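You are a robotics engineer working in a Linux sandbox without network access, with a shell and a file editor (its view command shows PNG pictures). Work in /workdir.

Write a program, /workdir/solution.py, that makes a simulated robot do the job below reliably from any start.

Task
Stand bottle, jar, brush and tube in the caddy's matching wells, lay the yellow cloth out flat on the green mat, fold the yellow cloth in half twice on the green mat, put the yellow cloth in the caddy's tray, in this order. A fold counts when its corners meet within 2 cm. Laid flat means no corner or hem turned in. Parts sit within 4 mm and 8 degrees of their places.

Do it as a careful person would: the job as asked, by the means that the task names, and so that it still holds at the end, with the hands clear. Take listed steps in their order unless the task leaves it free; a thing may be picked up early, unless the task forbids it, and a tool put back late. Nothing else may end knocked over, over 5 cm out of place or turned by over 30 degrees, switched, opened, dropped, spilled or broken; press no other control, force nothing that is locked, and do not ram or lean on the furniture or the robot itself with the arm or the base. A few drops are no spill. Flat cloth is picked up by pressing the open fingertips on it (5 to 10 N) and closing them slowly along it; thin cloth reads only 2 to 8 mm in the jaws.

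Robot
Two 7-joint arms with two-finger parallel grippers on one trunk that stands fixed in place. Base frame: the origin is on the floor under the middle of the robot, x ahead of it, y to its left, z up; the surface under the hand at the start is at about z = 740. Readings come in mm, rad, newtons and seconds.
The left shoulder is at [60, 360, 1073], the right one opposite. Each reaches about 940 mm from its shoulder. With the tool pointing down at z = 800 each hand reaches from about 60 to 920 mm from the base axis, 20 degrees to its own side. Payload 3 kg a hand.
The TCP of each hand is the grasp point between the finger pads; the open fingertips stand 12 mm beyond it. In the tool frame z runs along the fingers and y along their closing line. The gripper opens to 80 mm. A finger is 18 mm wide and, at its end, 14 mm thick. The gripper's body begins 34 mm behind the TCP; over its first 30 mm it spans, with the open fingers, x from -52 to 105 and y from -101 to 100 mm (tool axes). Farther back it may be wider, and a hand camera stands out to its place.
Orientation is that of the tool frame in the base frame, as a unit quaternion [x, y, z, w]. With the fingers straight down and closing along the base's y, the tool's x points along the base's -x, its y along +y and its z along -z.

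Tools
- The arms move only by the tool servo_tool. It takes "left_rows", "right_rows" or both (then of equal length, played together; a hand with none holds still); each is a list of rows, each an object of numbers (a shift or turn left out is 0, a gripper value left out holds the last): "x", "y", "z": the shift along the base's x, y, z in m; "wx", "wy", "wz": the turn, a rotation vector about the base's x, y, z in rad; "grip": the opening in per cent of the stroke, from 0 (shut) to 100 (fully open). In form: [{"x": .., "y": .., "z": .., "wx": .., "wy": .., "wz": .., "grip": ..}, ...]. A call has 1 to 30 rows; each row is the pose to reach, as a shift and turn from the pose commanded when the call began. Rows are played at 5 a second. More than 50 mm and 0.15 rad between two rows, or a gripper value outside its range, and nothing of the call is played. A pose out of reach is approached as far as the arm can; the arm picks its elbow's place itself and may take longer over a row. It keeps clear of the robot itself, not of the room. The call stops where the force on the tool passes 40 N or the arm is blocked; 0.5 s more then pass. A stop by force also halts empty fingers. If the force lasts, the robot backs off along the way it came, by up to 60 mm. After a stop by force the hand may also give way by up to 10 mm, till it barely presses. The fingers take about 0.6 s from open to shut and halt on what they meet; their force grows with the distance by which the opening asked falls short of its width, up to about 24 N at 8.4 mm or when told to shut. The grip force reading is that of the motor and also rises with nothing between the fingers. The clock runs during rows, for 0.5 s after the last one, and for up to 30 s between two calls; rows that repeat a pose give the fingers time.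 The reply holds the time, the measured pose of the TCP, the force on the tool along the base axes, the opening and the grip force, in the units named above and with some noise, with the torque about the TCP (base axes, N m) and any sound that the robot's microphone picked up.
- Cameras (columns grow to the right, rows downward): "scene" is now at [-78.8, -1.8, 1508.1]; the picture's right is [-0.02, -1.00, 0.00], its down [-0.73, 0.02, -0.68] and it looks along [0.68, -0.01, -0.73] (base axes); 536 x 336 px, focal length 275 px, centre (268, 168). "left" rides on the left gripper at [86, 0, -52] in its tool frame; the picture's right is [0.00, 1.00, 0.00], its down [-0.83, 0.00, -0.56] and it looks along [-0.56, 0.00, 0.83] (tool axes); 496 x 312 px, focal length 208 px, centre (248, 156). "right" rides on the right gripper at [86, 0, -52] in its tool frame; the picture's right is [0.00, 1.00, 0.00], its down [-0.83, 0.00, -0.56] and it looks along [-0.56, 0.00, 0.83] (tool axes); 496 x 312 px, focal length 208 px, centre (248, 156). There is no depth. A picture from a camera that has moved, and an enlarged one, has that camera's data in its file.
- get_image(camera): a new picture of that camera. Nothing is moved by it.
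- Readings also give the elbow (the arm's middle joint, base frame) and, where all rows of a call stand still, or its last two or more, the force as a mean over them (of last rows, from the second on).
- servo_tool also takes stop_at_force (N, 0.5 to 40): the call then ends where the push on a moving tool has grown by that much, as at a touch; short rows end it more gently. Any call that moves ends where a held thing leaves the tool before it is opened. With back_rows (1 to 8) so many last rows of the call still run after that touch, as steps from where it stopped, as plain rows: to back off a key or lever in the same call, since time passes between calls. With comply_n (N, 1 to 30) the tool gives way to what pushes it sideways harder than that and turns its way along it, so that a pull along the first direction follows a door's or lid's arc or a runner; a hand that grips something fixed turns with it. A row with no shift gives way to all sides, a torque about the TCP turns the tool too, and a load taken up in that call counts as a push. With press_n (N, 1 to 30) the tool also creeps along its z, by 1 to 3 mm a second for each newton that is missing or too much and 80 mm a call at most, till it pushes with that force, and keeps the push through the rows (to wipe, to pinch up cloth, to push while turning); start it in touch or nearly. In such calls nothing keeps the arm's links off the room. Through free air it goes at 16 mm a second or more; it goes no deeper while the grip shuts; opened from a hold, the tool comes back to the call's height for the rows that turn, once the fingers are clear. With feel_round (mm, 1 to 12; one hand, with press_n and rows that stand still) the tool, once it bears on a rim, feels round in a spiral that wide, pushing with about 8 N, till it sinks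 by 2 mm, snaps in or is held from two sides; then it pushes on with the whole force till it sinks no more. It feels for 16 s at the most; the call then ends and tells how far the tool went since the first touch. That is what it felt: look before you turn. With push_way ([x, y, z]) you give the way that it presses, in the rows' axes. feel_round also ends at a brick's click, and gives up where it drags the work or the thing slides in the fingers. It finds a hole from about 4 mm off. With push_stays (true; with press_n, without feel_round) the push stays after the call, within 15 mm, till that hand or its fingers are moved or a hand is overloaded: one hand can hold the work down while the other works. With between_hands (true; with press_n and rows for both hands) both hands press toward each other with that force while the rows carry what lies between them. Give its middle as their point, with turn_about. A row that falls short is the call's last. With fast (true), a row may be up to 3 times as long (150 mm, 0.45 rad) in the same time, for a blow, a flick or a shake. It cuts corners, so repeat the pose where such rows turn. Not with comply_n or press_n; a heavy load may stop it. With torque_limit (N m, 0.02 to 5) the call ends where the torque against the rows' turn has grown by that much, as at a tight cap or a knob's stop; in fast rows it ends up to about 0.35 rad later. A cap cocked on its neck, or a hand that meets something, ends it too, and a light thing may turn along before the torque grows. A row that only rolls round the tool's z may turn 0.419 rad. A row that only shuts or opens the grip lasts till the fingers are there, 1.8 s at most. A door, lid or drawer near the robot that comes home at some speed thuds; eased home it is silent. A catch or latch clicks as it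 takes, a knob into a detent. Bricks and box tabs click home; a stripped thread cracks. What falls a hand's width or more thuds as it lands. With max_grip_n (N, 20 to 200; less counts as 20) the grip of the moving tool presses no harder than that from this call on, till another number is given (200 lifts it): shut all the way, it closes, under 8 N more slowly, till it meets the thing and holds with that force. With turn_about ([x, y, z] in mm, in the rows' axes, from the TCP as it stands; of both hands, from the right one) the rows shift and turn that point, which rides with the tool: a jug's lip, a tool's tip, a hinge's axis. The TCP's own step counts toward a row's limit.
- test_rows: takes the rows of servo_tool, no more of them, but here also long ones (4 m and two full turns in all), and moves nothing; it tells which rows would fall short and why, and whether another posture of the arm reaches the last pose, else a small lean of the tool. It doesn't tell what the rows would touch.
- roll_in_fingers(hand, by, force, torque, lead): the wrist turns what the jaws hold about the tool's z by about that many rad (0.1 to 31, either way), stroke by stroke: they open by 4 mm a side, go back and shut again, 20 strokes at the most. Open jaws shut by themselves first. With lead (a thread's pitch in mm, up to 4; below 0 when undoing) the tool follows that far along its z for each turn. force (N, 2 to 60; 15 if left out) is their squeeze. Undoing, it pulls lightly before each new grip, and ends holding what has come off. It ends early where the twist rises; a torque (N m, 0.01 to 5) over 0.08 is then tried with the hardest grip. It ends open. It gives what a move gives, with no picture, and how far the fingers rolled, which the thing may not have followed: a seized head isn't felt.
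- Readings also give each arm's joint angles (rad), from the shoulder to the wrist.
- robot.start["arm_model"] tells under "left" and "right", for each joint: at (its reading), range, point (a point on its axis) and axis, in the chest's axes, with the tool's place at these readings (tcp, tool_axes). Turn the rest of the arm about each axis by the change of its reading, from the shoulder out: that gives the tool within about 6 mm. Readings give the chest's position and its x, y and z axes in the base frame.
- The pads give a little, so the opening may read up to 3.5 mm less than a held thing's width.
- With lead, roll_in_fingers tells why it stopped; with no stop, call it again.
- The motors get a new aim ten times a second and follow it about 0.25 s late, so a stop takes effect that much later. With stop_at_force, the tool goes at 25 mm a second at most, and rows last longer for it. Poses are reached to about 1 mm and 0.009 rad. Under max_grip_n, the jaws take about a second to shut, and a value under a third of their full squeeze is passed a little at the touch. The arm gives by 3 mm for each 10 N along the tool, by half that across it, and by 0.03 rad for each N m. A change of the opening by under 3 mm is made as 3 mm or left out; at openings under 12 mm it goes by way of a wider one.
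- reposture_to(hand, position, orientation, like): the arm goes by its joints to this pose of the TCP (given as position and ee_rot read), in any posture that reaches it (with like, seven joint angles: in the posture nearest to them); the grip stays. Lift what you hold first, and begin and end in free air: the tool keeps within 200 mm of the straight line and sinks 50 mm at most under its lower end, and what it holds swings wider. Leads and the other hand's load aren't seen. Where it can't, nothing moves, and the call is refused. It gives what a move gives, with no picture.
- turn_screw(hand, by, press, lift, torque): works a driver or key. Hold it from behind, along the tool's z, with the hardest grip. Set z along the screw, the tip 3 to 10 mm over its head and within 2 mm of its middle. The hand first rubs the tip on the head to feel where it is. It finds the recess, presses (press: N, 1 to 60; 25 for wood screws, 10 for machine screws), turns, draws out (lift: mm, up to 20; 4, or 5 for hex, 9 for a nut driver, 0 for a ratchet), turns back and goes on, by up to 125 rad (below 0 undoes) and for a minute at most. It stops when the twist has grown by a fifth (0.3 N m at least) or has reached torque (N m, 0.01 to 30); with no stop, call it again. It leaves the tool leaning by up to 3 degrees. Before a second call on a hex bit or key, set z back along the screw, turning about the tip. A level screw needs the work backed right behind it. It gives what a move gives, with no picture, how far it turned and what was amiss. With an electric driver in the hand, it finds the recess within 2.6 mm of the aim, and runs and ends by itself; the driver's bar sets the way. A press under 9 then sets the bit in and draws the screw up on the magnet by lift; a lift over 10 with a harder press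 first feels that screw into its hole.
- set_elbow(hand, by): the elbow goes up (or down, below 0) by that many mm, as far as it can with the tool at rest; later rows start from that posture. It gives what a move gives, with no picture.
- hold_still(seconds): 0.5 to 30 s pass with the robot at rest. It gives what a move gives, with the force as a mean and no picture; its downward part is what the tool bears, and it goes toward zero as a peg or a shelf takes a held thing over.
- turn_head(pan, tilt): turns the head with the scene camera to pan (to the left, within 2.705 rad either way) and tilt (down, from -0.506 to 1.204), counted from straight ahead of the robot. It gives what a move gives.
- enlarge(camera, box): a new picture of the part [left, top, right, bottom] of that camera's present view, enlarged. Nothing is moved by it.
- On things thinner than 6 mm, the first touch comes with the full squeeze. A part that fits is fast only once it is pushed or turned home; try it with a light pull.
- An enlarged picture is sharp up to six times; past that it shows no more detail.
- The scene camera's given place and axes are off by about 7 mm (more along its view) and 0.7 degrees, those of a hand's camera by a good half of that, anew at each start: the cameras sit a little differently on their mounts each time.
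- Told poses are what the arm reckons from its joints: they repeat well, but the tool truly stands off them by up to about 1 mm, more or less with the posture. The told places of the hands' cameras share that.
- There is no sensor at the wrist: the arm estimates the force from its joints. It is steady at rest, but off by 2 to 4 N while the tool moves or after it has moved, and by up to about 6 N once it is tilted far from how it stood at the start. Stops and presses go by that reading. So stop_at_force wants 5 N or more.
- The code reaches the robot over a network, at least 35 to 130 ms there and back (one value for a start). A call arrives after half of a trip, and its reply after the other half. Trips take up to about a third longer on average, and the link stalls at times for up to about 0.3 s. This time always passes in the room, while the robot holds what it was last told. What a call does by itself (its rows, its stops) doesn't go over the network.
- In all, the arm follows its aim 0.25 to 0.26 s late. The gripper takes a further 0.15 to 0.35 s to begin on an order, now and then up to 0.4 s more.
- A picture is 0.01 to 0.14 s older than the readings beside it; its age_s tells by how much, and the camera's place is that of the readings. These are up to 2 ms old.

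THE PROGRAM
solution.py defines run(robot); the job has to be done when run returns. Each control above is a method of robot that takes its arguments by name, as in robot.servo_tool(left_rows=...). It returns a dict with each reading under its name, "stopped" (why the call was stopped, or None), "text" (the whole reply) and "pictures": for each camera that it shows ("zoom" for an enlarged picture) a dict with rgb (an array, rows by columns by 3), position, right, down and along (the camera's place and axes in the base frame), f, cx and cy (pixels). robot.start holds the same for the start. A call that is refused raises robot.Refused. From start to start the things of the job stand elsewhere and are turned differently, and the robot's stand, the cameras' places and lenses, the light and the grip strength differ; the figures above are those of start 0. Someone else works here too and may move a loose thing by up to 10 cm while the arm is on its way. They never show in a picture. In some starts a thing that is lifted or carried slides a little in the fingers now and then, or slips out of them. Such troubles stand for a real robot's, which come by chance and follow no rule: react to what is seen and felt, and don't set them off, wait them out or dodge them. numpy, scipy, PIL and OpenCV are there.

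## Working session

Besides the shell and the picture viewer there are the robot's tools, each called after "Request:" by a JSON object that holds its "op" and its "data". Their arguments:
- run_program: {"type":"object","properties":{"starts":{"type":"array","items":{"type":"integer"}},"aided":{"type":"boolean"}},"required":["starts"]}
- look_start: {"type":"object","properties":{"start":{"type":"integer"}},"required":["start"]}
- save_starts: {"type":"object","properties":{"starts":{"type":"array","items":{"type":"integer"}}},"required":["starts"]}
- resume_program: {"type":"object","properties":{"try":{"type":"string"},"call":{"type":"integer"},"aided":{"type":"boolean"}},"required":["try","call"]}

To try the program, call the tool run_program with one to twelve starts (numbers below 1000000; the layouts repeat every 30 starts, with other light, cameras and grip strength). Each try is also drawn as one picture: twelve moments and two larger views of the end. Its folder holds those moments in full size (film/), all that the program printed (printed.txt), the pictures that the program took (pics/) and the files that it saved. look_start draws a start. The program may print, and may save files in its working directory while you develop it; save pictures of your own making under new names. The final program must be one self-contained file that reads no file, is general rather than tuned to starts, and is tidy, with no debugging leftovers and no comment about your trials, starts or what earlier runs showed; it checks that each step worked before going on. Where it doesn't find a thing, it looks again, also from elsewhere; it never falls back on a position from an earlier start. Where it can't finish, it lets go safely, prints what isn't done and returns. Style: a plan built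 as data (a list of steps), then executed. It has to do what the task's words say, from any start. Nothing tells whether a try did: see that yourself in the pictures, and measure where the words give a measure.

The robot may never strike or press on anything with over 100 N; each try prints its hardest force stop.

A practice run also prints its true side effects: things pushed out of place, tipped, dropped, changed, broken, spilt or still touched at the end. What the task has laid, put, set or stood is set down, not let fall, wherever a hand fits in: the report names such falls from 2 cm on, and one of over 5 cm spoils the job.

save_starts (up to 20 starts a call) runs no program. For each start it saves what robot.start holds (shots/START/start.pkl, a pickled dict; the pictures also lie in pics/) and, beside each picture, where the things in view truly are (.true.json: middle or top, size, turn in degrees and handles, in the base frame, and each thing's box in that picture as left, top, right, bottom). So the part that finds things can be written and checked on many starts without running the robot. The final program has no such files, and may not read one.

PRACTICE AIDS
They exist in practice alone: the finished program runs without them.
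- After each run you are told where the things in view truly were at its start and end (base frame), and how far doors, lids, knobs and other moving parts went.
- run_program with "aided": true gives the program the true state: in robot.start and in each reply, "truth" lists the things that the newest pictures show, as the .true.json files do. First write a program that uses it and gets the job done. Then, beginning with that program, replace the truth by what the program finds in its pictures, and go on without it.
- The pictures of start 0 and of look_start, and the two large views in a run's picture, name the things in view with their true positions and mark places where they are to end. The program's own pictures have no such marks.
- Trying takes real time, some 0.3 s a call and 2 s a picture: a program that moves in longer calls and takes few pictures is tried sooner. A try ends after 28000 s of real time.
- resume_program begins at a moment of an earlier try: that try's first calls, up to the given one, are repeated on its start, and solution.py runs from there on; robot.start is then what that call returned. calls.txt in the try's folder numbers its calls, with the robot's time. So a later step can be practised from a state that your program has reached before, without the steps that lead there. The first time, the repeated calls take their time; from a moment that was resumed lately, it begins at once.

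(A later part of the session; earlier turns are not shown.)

View /workdir/tmp/s.png

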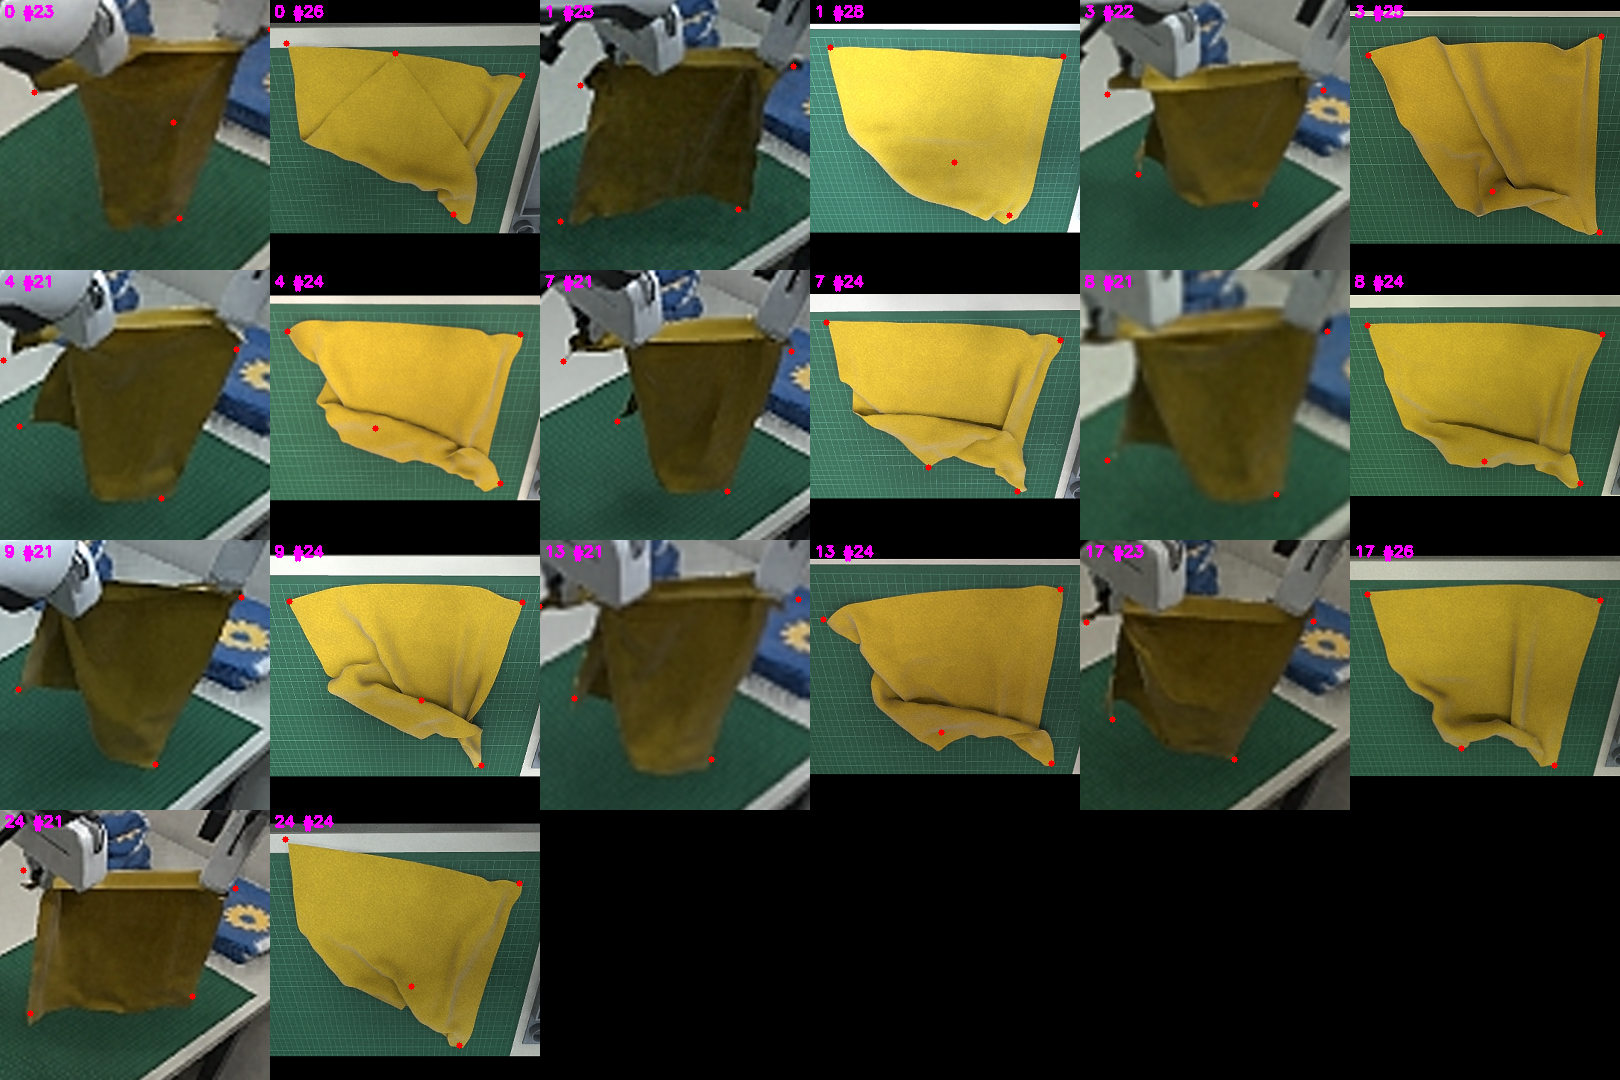

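```bash
cd /workdir; wc -l src/*.py; cat src/10_base.py src/20_see.py
```

```text
  381 src/10_base.py
  307 src/20_see.py
  396 src/30_items.py
  157 src/40_shape.py
  240 src/50_hold.py
  253 src/60_fold.py
   69 src/90_run.py
 1803 total
"""Stands four things in a caddy's wells, then spreads a cloth on a mat, folds it twice and lays it in the tray.

Lengths are in mm and angles in rad, in the base frame. A pose is (x, y, z, lean x, lean y, yaw): the fingers
point down, are turned by the yaw (0: closing along y, camera towards the robot) and then lean that way.
"""
from contextlib import suppress
from dataclasses import dataclass, replace
from functools import cached_property, partial
from itertools import islice, product
from typing import Callable

import cv2
import numpy as np
from scipy import ndimage, optimize
from scipy.spatial.transform import Rotation

LEFT, RIGHT = "left", "right"
HANDS = (LEFT, RIGHT)
OTHER = {LEFT: RIGHT, RIGHT: LEFT}
UP = np.array([0.0, 0.0, 1.0])
TABLE = 740.0
FINGERTIP = 12.0
STROKE = 80.0
SHOULDER = {LEFT: np.array([60.0, 360.0, 1073.0]), RIGHT: np.array([60.0, -360.0, 1073.0])}
PARKING = {LEFT: (450.0, 400.0, 1050.0), RIGHT: (480.0, -450.0, 1050.0)}
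YAW_RANGE = {LEFT: (-3.45, 1.9), RIGHT: (-1.9, 3.45)}
FINGERS_DOWN = Rotation.from_quat([0, 1, 0, 0])


class Setback(Exception):
    """A step went otherwise than meant; it may be tried again."""


# ---------------------------------------------------------------- geometry

def unit(vector):
    return np.asarray(vector, float) / (np.linalg.norm(vector, axis=-1, keepdims=True) + 1e-9)


def heading(vector):
    return float(np.arctan2(vector[1], vector[0]))


def towards(angle):
    return np.array([np.cos(angle), np.sin(angle), 0.0])


def wrapped(angle):
    return (angle + np.pi) % (2 * np.pi) - np.pi


def level(point, z):
    return np.array([point[0], point[1], z], float)


def apart(a, b):
    """The distance of two points as seen from above."""
    return float(np.hypot(a[0] - b[0], a[1] - b[1]))


def pose(point, yaw, lean=0.0, lean_heading=0.0):
    return np.r_[point, lean * towards(lean_heading)[:2], yaw]


def shifted(p, shift):
    return np.r_[p[:3] + shift, p[3:]]


def rotation(p):
    return Rotation.from_rotvec([p[4], -p[3], 0]) * Rotation.from_euler("z", p[5]) * FINGERS_DOWN


def bearing(hand, point):
    return heading(np.asarray(point)[:2] - SHOULDER[hand][:2])


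def within_reach(hand, p, spare=19.0):
    """The wrist lies 207 mm behind the TCP and 88 mm to its side, at most 719 mm from the shoulder."""
    axis = rotation(p).apply(UP)
    arm = p[:3] - 207 * axis - SHOULDER[hand]
    along = arm @ axis
    return np.hypot(np.linalg.norm(arm - along * axis) - 88, along) < 719 - spare


def reaching(hand, p):
    """The pose, with the fingers leant away from the shoulder as little as the arm needs to get there."""
    for lean in np.arange(0, 1.2, 0.03):
        leant = p + pose(np.zeros(3), 0.0, lean, bearing(hand, p))
        if within_reach(hand, leant):
            return leant
    raise Setback(f"a place is beyond the reach of the {hand} hand")


def yaw_choices(hand, point, yaw, period=2 * np.pi):
    """The turns that equal the yaw up to the period and that the wrist can make at this point."""
    low, high = bearing(hand, point) + np.array(YAW_RANGE[hand])
    return [y for y in yaw + period * np.arange(-5, 6) if low <= y <= high]


@dataclass
class Frame:
    """A level frame: u runs along its heading, v to the left of that, heights count from the table."""
    origin: np.ndarray
    angle: float

    @property
    def u(self):
        return towards(self.angle)

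    @property
    def v(self):
        return towards(self.angle + np.pi / 2)

    def at(self, u, v, height=0.0):
        u, v, height = (np.asarray(a, float)[..., None] for a in (u, v, height))
        return level(self.origin, TABLE) + u * self.u + v * self.v + height * UP

    def local(self, point):
        offset = np.asarray(point)[..., :2] - self.origin[:2]
        return np.stack([offset @ self.u[:2], offset @ self.v[:2]], -1)


# ---------------------------------------------------------------- arms

class Arms:
    """Moves the hands along paths of poses and keeps the newest readings."""

    def __init__(self, robot):
        self.robot = robot
        self.readings = robot.start
        self.yaw = {hand: 0.0 for hand in HANDS}
        self.grip_limit = 200

    def position(self, hand):
        return np.array(self.readings[f"{hand}_position"], float)

    def rotation(self, hand):
        return Rotation.from_quat(self.readings[f"{hand}_ee_rot"])

    def width(self, hand):
        return self.readings[f"{hand}_gripper_width"]

    def squeeze(self, hand):
        return self.readings[f"{hand}_grip_force"]

    def force(self, hand):
        return np.array(self.readings[f"{hand}_wrist_force"], float)

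    def height(self, hand):
        return self.position(hand)[2] - TABLE

    def span(self):
        return apart(*map(self.position, HANDS))

    def holds(self, hand):
        return self.width(hand) > 0.7 and self.squeeze(hand) > 2

    def pose(self, hand):
        axis = self.rotation(hand).apply(UP)
        p = pose(self.position(hand), 0.0, np.arccos(np.clip(-axis[2], -1, 1)), heading(axis))
        upright = Rotation.from_rotvec([-p[4], p[3], 0]) * self.rotation(hand) * FINGERS_DOWN.inv()
        p[5] = self.yaw[hand] + wrapped(upright.as_rotvec()[2] - self.yaw[hand])
        return p

    def play(self, rows, **options):
        """One call of servo_tool; gives the reason of a stop, or None."""
        self.readings = self.robot.servo_tool(**{f"{hand}_rows": r for hand, r in rows.items()}, **options)
        trace(self, rows, options)  #D
        return self.readings["stopped"]

    def jaws(self, openings, **options):
        """Goes through the openings (mm; one or a list for each hand) without moving the arms."""
        return self.play({hand: [{"grip": float(100 * w / STROKE)} for w in np.atleast_1d(widths)]
                          for hand, widths in openings.items()}, **options)

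    def rest(self, seconds):
        self.readings = self.robot.hold_still(seconds=seconds)

    def is_twisted(self, hand):
        """Whether the upper arm or the forearm has rolled far from the plain posture."""
        angles = self.readings[f"{hand}_joint angles"]
        return abs(angles[2]) > 0.45 or abs(angles[4]) > 1.5

    def reposture(self, hand, p):
        """Takes an arm to a pose by its joints, in the plain posture if there is one. Only in free air."""
        plain = [bearing(hand, p), 0.0, 0.0, 2.1, 0.0, 1.0, float(bearing(hand, p) - p[5])]
        with suppress(self.robot.Refused):
            self.readings = self.robot.reposture_to(hand=hand, position=p[:3].tolist(),
                                                    orientation=rotation(p).as_quat().tolist(), like=plain)
            self.yaw[hand] = p[5]
        log(" unwound", hand, self.readings["time"], np.array(self.readings[f"{hand}_joint angles"]))  #D

    def unwind(self, hand):
        if self.is_twisted(hand):
            self.reposture(hand, self.pose(hand))

    def move(self, paths, step=45.0, gently=False, dwell=0, opening=None, may_stop=False, **options):
        """Leads each hand through its poses, by at most step mm a row. Gives the reason of a stop, or None."""
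        ways = {hand: np.vstack([self.pose(hand), np.atleast_2d(path)]) for hand, path in paths.items()}
        costs = np.max([[self._rows_needed(a, b, step) for a, b in zip(way, way[1:])] for way in ways.values()], 0)
        marks = np.r_[0, np.cumsum(costs)]
        count = int(np.ceil(marks[-1])) + (3 if gently else 0)
        speeds = np.minimum(np.minimum(np.arange(count) + 1, count - np.arange(count)), 4 if gently else 1)
        times = marks[-1] * np.r_[0, np.cumsum(speeds) / speeds.sum(), [1] * dwell]
        samples = {hand: np.stack([np.interp(times, marks, column) for column in way.T], 1)
                   for hand, way in ways.items()}
        return self.follow(samples, opening, may_stop, **options)

    def follow(self, samples, opening=None, may_stop=False, **options):
        """Plays one row for each pose but the first, which is where the hand stands."""
        for first in range(0, max(map(len, samples.values())) - 1, 30):
            parts = {hand: np.array(poses[first:first + 31]) for hand, poses in samples.items()}
            stop = self.play({hand: [self._row(poses[0], p, (opening or {}).get(hand)) for p in poses[1:]]
                              for hand, poses in parts.items()}, **options)
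            for hand, poses in parts.items():
                self._follow_yaw(hand, poses)
            if stop and may_stop:
                return stop
            if stop or not all(self._is_at(hand, poses[-1]) for hand, poses in parts.items()):
                raise Setback(stop or "an arm fell short of its aim")
        return None

    def shift(self, hands, shift, **options):
        return self.move({hand: shifted(self.pose(hand), shift) for hand in hands}, **options)

    def _is_at(self, hand, p):
        turn = (self.rotation(hand) * rotation(p).inv()).magnitude()
        return np.linalg.norm(self.position(hand) - p[:3]) < 12 and turn < 0.1

    def _follow_yaw(self, hand, poses):
        misfits = [np.linalg.norm(p[:3] - self.position(hand))
                   + 300 * (self.rotation(hand) * rotation(p).inv()).magnitude() for p in poses]
        self.yaw[hand] = poses[int(np.argmin(misfits)), 5]

    @staticmethod
    def _rows_needed(a, b, step):
        turn = 20 * max((rotation(p + (b - a) / 20) * rotation(p).inv()).magnitude() for p in (a, (a + b) / 2, b))
        return max(np.linalg.norm(b[:3] - a[:3]) / step, turn / 0.14, 1e-3)

    @staticmethod
    def _row(start, p, opening):
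        change = np.r_[(p[:3] - start[:3]) / 1000, (rotation(p) * rotation(start).inv()).as_rotvec()]
        row = dict(zip(("x", "y", "z", "wx", "wy", "wz"), map(float, change)))
        if opening is not None:
            row["grip"] = float(100 * opening / STROKE)
        return row


# ---------------------------------------------------------------- pictures

class View:
    """A picture with its camera."""

    def __init__(self, picture, shift=0.0, white=None):
        self.rgb = np.asarray(picture["rgb"], np.float32)
        self.white = self._brightest_tone() if white is None else white
        self.position = np.array(picture["position"], float) + shift
        self.axes = np.array([picture["right"], picture["down"], picture["along"]], float)
        self.focal = picture["f"]
        self.centre = np.array([picture["cx"], picture["cy"]], float)
        self.hidden = np.zeros(self.rgb.shape[:2], np.float32)

    def _brightest_tone(self):
        light = self.rgb.sum(2)
        low, high = np.percentile(light, [85, 97])
        return np.median(self.rgb[(light >= low) & (light <= high)], 0)

    @cached_property
    def tones(self):
        """Logarithms, against white, of each pixel's lightness, of red over green and of blue over green."""
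        r, g, b = np.moveaxis(np.log((cv2.GaussianBlur(self.rgb, (0, 0), 0.6) + 6) / (self.white + 6)), -1, 0)
        return np.dstack([(r + g + b) / 3, r - g, b - g]).astype(np.float32)

    def likeness(self, tone):
        """How well each pixel fits a tone, from 0 to 1."""
        shaded, lit, spread = np.array(tone, np.float32)
        offset, way = (self.tones - shaded) / spread, (lit - shaded) / spread
        nearest = np.clip(offset @ way / (way @ way), 0, 1)[..., None] * way
        return np.exp(-0.5 * ((offset - nearest) ** 2).sum(2))

    def project(self, points):
        seen = (np.asarray(points, float) - self.position) @ self.axes.T
        return self.centre + self.focal * seen[..., :2] / np.maximum(seen[..., 2:], 1.0)

    def rays(self, pixels):
        slopes = (np.asarray(pixels, float) - self.centre) / self.focal
        return np.concatenate([slopes, np.ones_like(slopes[..., :1])], -1) @ self.axes

    def on_level(self, pixels, z):
        rays = self.rays(pixels)
        return self.position + rays * (z - self.position[2]) / rays[..., 2:]

    def sample(self, image, points, outside=0.0):
        """The image's values where a grid of points shows in it."""
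        pixels = (self.project(points) - 0.5).astype(np.float32)
        return cv2.remap(image, pixels[..., 0], pixels[..., 1], cv2.INTER_LINEAR, borderValue=(outside,) * 4)

    def hide(self, points):
        """Marks what lies behind the hull of the points as not shown."""
        if ((points - self.position) @ self.axes[2]).min() > 20:
            cv2.fillConvexPoly(self.hidden, cv2.convexHull(self.project(points).astype(np.int32)), 1.0)

    def shows(self, points):
        return self.sample(self.hidden, points, outside=1.0) < 0.01


class Grid:
    """A square raster in a level frame, for pictures that are redrawn as seen from straight above."""

    def __init__(self, frame, half, cell):
        self.frame, self.cell = frame, cell
        self.steps = np.arange(-half, half + cell / 2, cell)

    def points(self, height):
        return self.frame.at(*np.meshgrid(self.steps, self.steps), height)

    def place(self, column_row, height=0.0):
        u, v = np.moveaxis(self.steps[0] + self.cell * np.asarray(column_row, float), -1, 0)
        return self.frame.at(u, v, height)


class Cameras:
    """Takes pictures, and corrects each hand camera's place by where it sees the finger pads."""

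    PADS_APART = 94.0
    PADS_MIDDLE = np.array([-2.6, 0.2, 3.6])

    def __init__(self, arms):
        self.arms = arms
        self.error = {hand: np.zeros(3) for hand in HANDS}
        self.white = {}

    def look(self, camera, around=None):
        """A picture; enlarged to the given points, if there are any."""
        shift = self.arms.rotation(camera).apply(self.error[camera]) if camera in HANDS else 0.0
        view = View(self.arms.robot.get_image(camera=camera)["pictures"][camera], shift, self.white.get(camera))
        if around is not None:
            pixels, size = view.project(around), view.rgb.shape[1::-1]
            box = np.r_[np.clip(pixels.min(0), 0, np.subtract(size, 20)), np.clip(pixels.max(0), 20, size)]
            reply = self.arms.robot.enlarge(camera=camera, box=[int(b) for b in box])
            view = View(reply["pictures"]["zoom"], shift, view.white)
        for hand in HANDS:
            self._hide_fingers(view, hand)
        keep(self.arms, camera, view)  #D
        return view

    def calibrate(self, hand):
        """The jaws have to be open, before a ground that is lighter than the pads, with the table in view."""
        self.error[hand] = np.zeros(3)
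        self.white.pop(hand, None)
        view = self.look(hand)
        light = cv2.GaussianBlur(view.rgb.max(2), (0, 0), 0.7)
        middles, areas = [], []
        for left, right in ((95, 200), (296, 400)):
            part = light[190:305, left:right]
            dark = ndimage.binary_opening(part < 1.3 * np.percentile(part, 5) + 22, np.ones((3, 3)))
< truncated lines 366-402 >
..., (0.05, -0.22, 0.15), (0.3, 0.06, 0.04)
WHITE = (-0.5, -0.03, 0.04), (0.25, -0.01, 0.03), (0.2, 0.03, 0.03)

FLOOR, RIM = 4.0, 22.0
TRAY_HALF = 108.5
CADDY_MIDDLE, CADDY_HALF = (0.0, 35.0), (110.0, 145.0)
LEAST_SCORE, GOOD_SCORE = 0.045, 0.17
ROUND = np.linspace(0, 2 * np.pi, 48, endpoint=False)


@dataclass(frozen=True)
class Item:
    """A round thing. Heights count from its foot; its well is given in the tray's frame."""
    name: str
    parts: tuple        # (lower height, upper height, radius, tone), the most telling part first
    grip_height: float
    side_grips: tuple   # the heights at which it can be gripped while it lies
    sway: float         # let go with this tilt, it settles upright
    well: tuple
    well_radius: float
    well_score: float   # what its top scores at least when it stands in its well

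    @property
    def height(self):
        return max(part[1] for part in self.parts)

    @property
    def radius(self):
        return max(part[2] for part in self.parts)

    @property
    def top(self):
        """The item with its highest part alone."""
        return replace(self, parts=(max(self.parts, key=lambda part: part[1]),))


BOTTLE = Item("bottle", ((73, 88, 10.3, BLUE), (0, 64, 18.0, MILKY)),
              62, (54, 42, 28), 0.14, (-83.0, 145.0), 21.6, 0.36)
JAR = Item("jar", ((0, 33, 21.5, AMBER), (33, 43, 22.0, CHARCOAL)),
           40, (32, 24, 16), 0.42, (-19.2, 145.0), 25.7, 0.45)
BRUSH = Item("brush", ((0, 43, 13.8, RED), (52, 78, 12.0, BRISTLE)),
             44, (35, 24, 14), 0.14, (41.6, 145.0), 17.7, 0.42)
TUBE = Item("tube", ((0, 23, 10.7, PALE_BLUE), (23, 57, 10.7, PALE_BLUE), (57, 69, 11.0, WHITE)),
            66, (57, 46, 32, 18), 0.05, (90.6, 145.0), 14.3, 0.28)
ITEMS = (BOTTLE, JAR, BRUSH, TUBE)


def circle(centre, radius):
    return np.asarray(centre, float) + radius * np.stack([np.cos(ROUND), np.sin(ROUND), 0 * ROUND], -1)[:, :len(centre)]


@dataclass
class Body:
    """An item where it stands or lies, and how well the pictures bear that out."""
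    item: Item
    foot: np.ndarray
    axis: np.ndarray
    score: float = 1.0

    def at(self, height):
        return self.foot + height * self.axis

    @property
    def middle(self):
        return self.at(self.item.height / 2)

    @property
    def tilt(self):
        return float(np.arccos(np.clip(self.axis[2], -1, 1)))

    @property
    def stands(self):
        """Whether it stands upright on the table or the caddy's floor."""
        return self.tilt < 0.01 and self.foot[2] < TABLE + (FLOOR + RIM) / 2

    @cached_property
    def outline(self):
        turn = Rotation.from_rotvec(self.tilt * np.cross(UP, towards(heading(self.axis))))
        return self.foot + turn.apply(np.vstack([circle(height * UP, radius)[::3]
                                                 for *ends, radius, _ in self.item.parts for height in ends]))

    @property
    def bottom(self):
        return self.outline[:, 2].min() - TABLE

    def distance(self, points):
        along = (points - self.foot) @ self.axis
        aside = np.linalg.norm(np.cross(points - self.foot, self.axis), axis=-1)
        return min(np.max([aside - radius, -along, along - min(high + 9, self.item.height)], 0).min()
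                   for _, high, radius, _ in self.item.parts)

    def carried(self, start, end):
        """Where it gets to in a hand that goes from one pose to the other."""
        turn = rotation(end) * rotation(start).inv()
        return Body(self.item, end[:3] + turn.apply(self.foot - start[:3]), turn.apply(self.axis))


def best_cell(score):
    """The column and row of the highest score, and that score."""
    row, column = np.unravel_index(np.argmax(score), score.shape)
    return (column, row), float(score[row, column])


def find_mat(view):
    """The frame of the mat, with u along its length to the robot's right, and its half length and width."""
    grid = Grid(Frame(np.array([700.0, 0.0]), 0.0), 800, 2.0)
    green = ndimage.binary_opening(view.sample(view.likeness(GREEN), grid.points(0)) > 0.1, np.ones((3, 3)))
    patch = largest_patch(ndimage.binary_closing(green, np.ones((5, 5))))
    if patch.sum() * grid.cell ** 2 < 1e5:
        raise Setback("the green mat is not in sight")
    middle, size, degrees = cv2.minAreaRect(np.argwhere(patch)[:, ::-1].astype(np.float32))
    angle = np.radians(degrees) + (np.pi / 2 if size[1] > size[0] else 0)
    return Frame(grid.place(middle), angle % np.pi - np.pi), np.sort(size)[::-1] * grid.cell / 2


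def spot_caddy(view, near):
    """Roughly where the caddy's grey floor shows."""
    grid = Grid(Frame(near, 0.0), 750, 5.0)
    cell, _ = best_cell(cv2.blur(view.sample(view.likeness(SLATE), grid.points(FLOOR)), (35, 35)))
    return grid.place(cell)


def rim_lines(view, grid):
    """Thin light lines at the height of the caddy's rims."""
    points = grid.points(RIM)
    light = view.sample(np.ascontiguousarray(view.tones[..., 0]), points)
    lines = cv2.GaussianBlur(light, (0, 0), 0.6 / grid.cell) - cv2.GaussianBlur(light, (0, 0), 2.5 / grid.cell)
    return np.tanh(lines / 0.12) * ndimage.binary_erosion(view.shows(points), iterations=int(3 / grid.cell))


def caddy_rims():
    side = np.linspace(-TRAY_HALF, TRAY_HALF, 48)
    edges = [np.c_[side, np.full(48, sign * TRAY_HALF)] for sign in (-1, 1)]
    return np.vstack(edges + [edge[:, ::-1] for edge in edges] + [circle(i.well, i.well_radius) for i in ITEMS])


def turned(points, angle):
    return points @ np.array([[np.cos(angle), np.sin(angle)], [-np.sin(angle), np.cos(angle)]])


def line_strength(lines, grid, points):
    cells = (points - grid.steps[0]) / grid.cell
    return ndimage.map_coordinates(lines, [cells[:, 1], cells[:, 0]], order=1).mean()


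def climb(score, start, steps):
    simplex = np.vstack([start, start + np.diag(steps)])
    result = optimize.minimize(lambda x: -score(x), start, method="Nelder-Mead",
                               options={"initial_simplex": simplex, "xatol": 0.002, "fatol": 1e-4})
    return result.x, -result.fun


def find_caddy(view, near):
    """The frame of the caddy's tray, with v towards the wells."""
    grid, rims = Grid(Frame(near, 0.0), 400, 1.0), caddy_rims()
    lines = rim_lines(view, grid)
    broad = cv2.resize(cv2.GaussianBlur(np.maximum(lines, 0), (0, 0), 1.5), (267, 267), interpolation=cv2.INTER_AREA)
    broad -= cv2.GaussianBlur(broad, (0, 0), 3)
    guesses = []
    for angle in np.radians(np.arange(0, 360, 1.5)):
        kernel = np.zeros((141, 141), np.float32)
        cells = np.round(turned(rims, angle) / 3 + 70).astype(int)
        np.add.at(kernel, (cells[:, 1], cells[:, 0]), 1.0)
        cell, score = best_cell(cv2.filter2D(broad, -1, kernel, borderType=cv2.BORDER_CONSTANT))
        guesses.append((score, 3.0 * cell[0] - 399, 3.0 * cell[1] - 399, angle))
    fits = [climb(lambda x: line_strength(lines, grid, turned(rims, x[2]) + x[:2]), np.array(guess[1:]), [1.5, 1.5, 0.01])
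            for guess in sorted(guesses)[-6:]]
    (u, v, angle), strength = max(fits, key=lambda fit: fit[1])
    log("caddy", u, v, angle, strength)  #D
    if strength < 0.17:
        raise Setback("the caddy is not in sight")
    return Frame(grid.frame.at(u, v), wrapped(angle))


def find_well(view, item, caddy, bodies):
    """The middle of the item's well, from the rims around it that the bodies leave in sight."""
    for body in bodies:
        view.hide(body.outline)
    grid = Grid(Frame(caddy.at(*item.well), caddy.angle), 130, 0.5)
    lines = rim_lines(view, grid)
    rims = caddy_rims() - item.well
    rims = rims[np.linalg.norm(rims, axis=1) < 105]
    shown = view.shows(grid.frame.at(*rims.T[:, None], RIM)).mean()
    start = max((np.array([u, v, 0.0]) for u in range(-8, 9) for v in range(-8, 9)),
                key=lambda x: line_strength(lines, grid, rims + x[:2]))
    fit, strength = climb(lambda x: line_strength(lines, grid, turned(rims, x[2]) + x[:2]), start, [0.5, 0.5, 0.01])
    log("well", item.name, fit, strength, shown)  #D
    if strength < 0.42 * shown:
        raise Setback(f"the well of the {item.name} is not where it was")
    return grid.frame.at(*fit[:2], FLOOR)


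class Finder:
    """Finds an item in pictures by its tones and edges. A guess is the item's middle followed by its axis."""

    def __init__(self, item, views):
        self.item, self.views = item, views
        self.fits = [[np.minimum(1.5 * view.likeness(tone), 1) * (1 - view.hidden) for *_, tone in item.parts]
                     for view in views]
        self.faces, edges = [], []
        ring = circle(np.zeros(3), 1.0)
        for low, high, radius, _ in item.parts:
            face = [(radius * way + h * UP, way) for way in ring[[-8, -4, 0, 4, 8]] for h in np.linspace(low + 2, high - 2, 5)]
            edges += [(radius * way + h * UP, way, 0 * UP) for way in ring[12::24] for h in np.arange(low + 2, high, 6)]
            for end, outward in ((0, -UP), (item.height, UP)):
                if end in (low, high):
                    face += [(share * radius * way + end * UP, outward * 2 * radius / (high - low))
                             for way in ring[::6] for share in (0.45, 0.85)]
                    edges += [(radius * way + end * UP, way, outward) for way in ring[::3]]
            self.faces.append(np.swapaxes(face, 0, 1))
        self.edges = np.swapaxes(edges, 0, 1)

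    def anywhere(self, near, half):
        """The item as it stands or lies about that place."""
        rng = np.random.default_rng(0)
        low, high, *_ = self.item.parts[0]
        peaks, axes = self._peaks(near, half), unit(rng.normal(size=(6000, 3)))
        middles = (rng.choice(peaks, len(axes), p=[0.6, 0.25, 0.15]) + axes * (self.item.height - low - high) / 2
                   + rng.normal(size=axes.shape) * self.item.radius / 2.5)
        free = self._improve(np.c_[middles, axes], [5, 5, 5, 0.25, 0.25, 0.25])
        guesses = [self._upright_guesses(near, 160), self._upright_guesses(peaks[0], 30), np.r_[free.middle, UP]]
        upright = self._improve(np.vstack(guesses), [4, 4, 4, 0, 0, 0])
        log(" found", self.item.name, free.middle, round(np.degrees(free.tilt)), round(np.degrees(heading(free.axis))), free.score, "up", upright.foot, upright.score / free.score, true(self.item.name))  #D
        return upright if upright.score > 0.88 * free.score else free

    def standing(self, foot):
        """The item, to a millimetre, by its edges alone, if it stands within a centimetre of that foot."""
        grid = Grid(Frame(foot, 0.0), 10, 0.4)
        middles = grid.points(foot[2] - TABLE + self.item.height / 2).reshape(-1, 3)
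        contrast = self._shares(np.c_[middles, np.tile(UP, (len(middles), 1))])[-1]
        cell, _ = best_cell(ndimage.gaussian_filter(contrast.reshape(len(grid.steps), -1), 1.5))
        body = Body(self.item, grid.place(cell, foot[2] - TABLE), UP)
        log(" stands", self.item.name, body.middle, self._scores(np.r_[body.middle, UP][None])[0], true(self.item.name))  #D
        return replace(body, score=self._scores(np.r_[body.middle, UP][None])[0])

    def fills(self, well):
        """Whether the item shows upright in that well."""
        log(" fills", self.item.name, self._scores(self._upright_guesses(well, 5, 1.0)).max(), true(self.item.name))  #D
        return self._scores(self._upright_guesses(well, 5, 1.0)).max() > self.item.well_score

    def _upright_guesses(self, near, half, cell=5.0):
        middles = Grid(Frame(near, 0.0), half, cell).points(FLOOR + self.item.height / 2).reshape(-1, 3)
        return np.c_[middles, np.tile(UP, (len(middles), 1))]

    def _peaks(self, near, half):
        """The three places in the room where all pictures show most of the first part's tone."""
        grid, heights = Grid(Frame(near, 0.0), half, 4.0), np.arange(8, 112, 6)
        room = np.array([cv2.GaussianBlur(sum(view.sample(fits[0], grid.points(height))
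                                              for view, fits in zip(self.views, self.fits)), (0, 0), self.item.parts[0][2] / 8)
                         for height in heights])
        peaks = np.argwhere(room == ndimage.maximum_filter(room, 9))
        peaks = peaks[np.argsort(-room[tuple(peaks.T)])[:3]]
        return grid.place(peaks[:, :0:-1], heights[peaks[:, 0]])

    def _improve(self, guesses, spread):
        """Varies the best guesses less and less; gives the body of the very best one."""
        rng = np.random.default_rng(0)
        for share in 0.75 ** np.arange(10):
            best = guesses[np.argsort(-self._scores(guesses))[:24]]
            guesses = np.vstack([best, np.repeat(best, 20, 0) + share * rng.normal(0, spread, (20 * len(best), 6))])
            guesses[:, 3:] = unit(guesses[:, 3:])
        scores = self._scores(guesses)
        middle, axis = guesses[np.argmax(scores)].reshape(2, 3)
        return Body(self.item, middle - self.item.height / 2 * axis, axis, scores.max())

    def _scores(self, guesses):
        middles, axes = guesses[:, :3], guesses[:, 3:]
        telling, *others, edges = self._shares(guesses)
        bottoms = (middles[:, 2] - TABLE - np.abs(axes[:, 2]) * self.item.height / 2
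                   - np.hypot(axes[:, 0], axes[:, 1]) * self.item.radius)
        resting = np.exp(-np.abs(bottoms - np.clip(bottoms, -6, RIM + 4)) / 20)
        return (telling + 0.2) ** 0.7 * np.prod(np.add(others, 0.2), 0) ** 0.5 * edges ** 1.5 * resting

    def _shares(self, guesses):
        sums = sum(self._evidence(view, fits, guesses[:, :3], guesses[:, 3:]) for view, fits in zip(self.views, self.fits))
        return sums[:, 0] / (sums[:, 1] + 1e-6)

    def _evidence(self, view, fits, middles, axes):
        """For each part's tone and for the edges: what speaks for each guess in one picture, and how much could."""
        feet, eye = (middles - self.item.height / 2 * axes)[:, None], unit(view.position - middles)
        side = unit(np.cross(axes, eye))
        frames = np.stack([np.cross(side, axes), side, axes], 1)
        facing = (frames @ eye[..., None])[..., 0]
        evidence = []
        for (points, normals), fit in zip(self.faces, fits):
            weights, points = np.maximum(facing @ normals.T, 0), feet + points @ frames
            evidence.append((weights * view.sample(fit, points), weights * (0.3 + 0.7 * view.shows(points))))
        points, sideways, endways = self.edges
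        weights, points = (facing @ sideways.T) * (facing @ endways.T) <= 0, feet + points @ frames
        step = max(1.0, 1.3 * np.linalg.norm(view.position - middles[0]) / view.focal) * unit(sideways + endways) @ frames
        change = (view.sample(view.tones, points + step) - view.sample(view.tones, points - step)) * [1, 2, 2]
        contrast, shown = np.minimum(np.linalg.norm(change, axis=-1), 1) ** 0.5, view.shows(points)
        evidence.append((weights * shown * contrast, weights * (0.3 + 0.7 * shown)))
        return np.array([np.sum(pair, -1) for pair in evidence])
```

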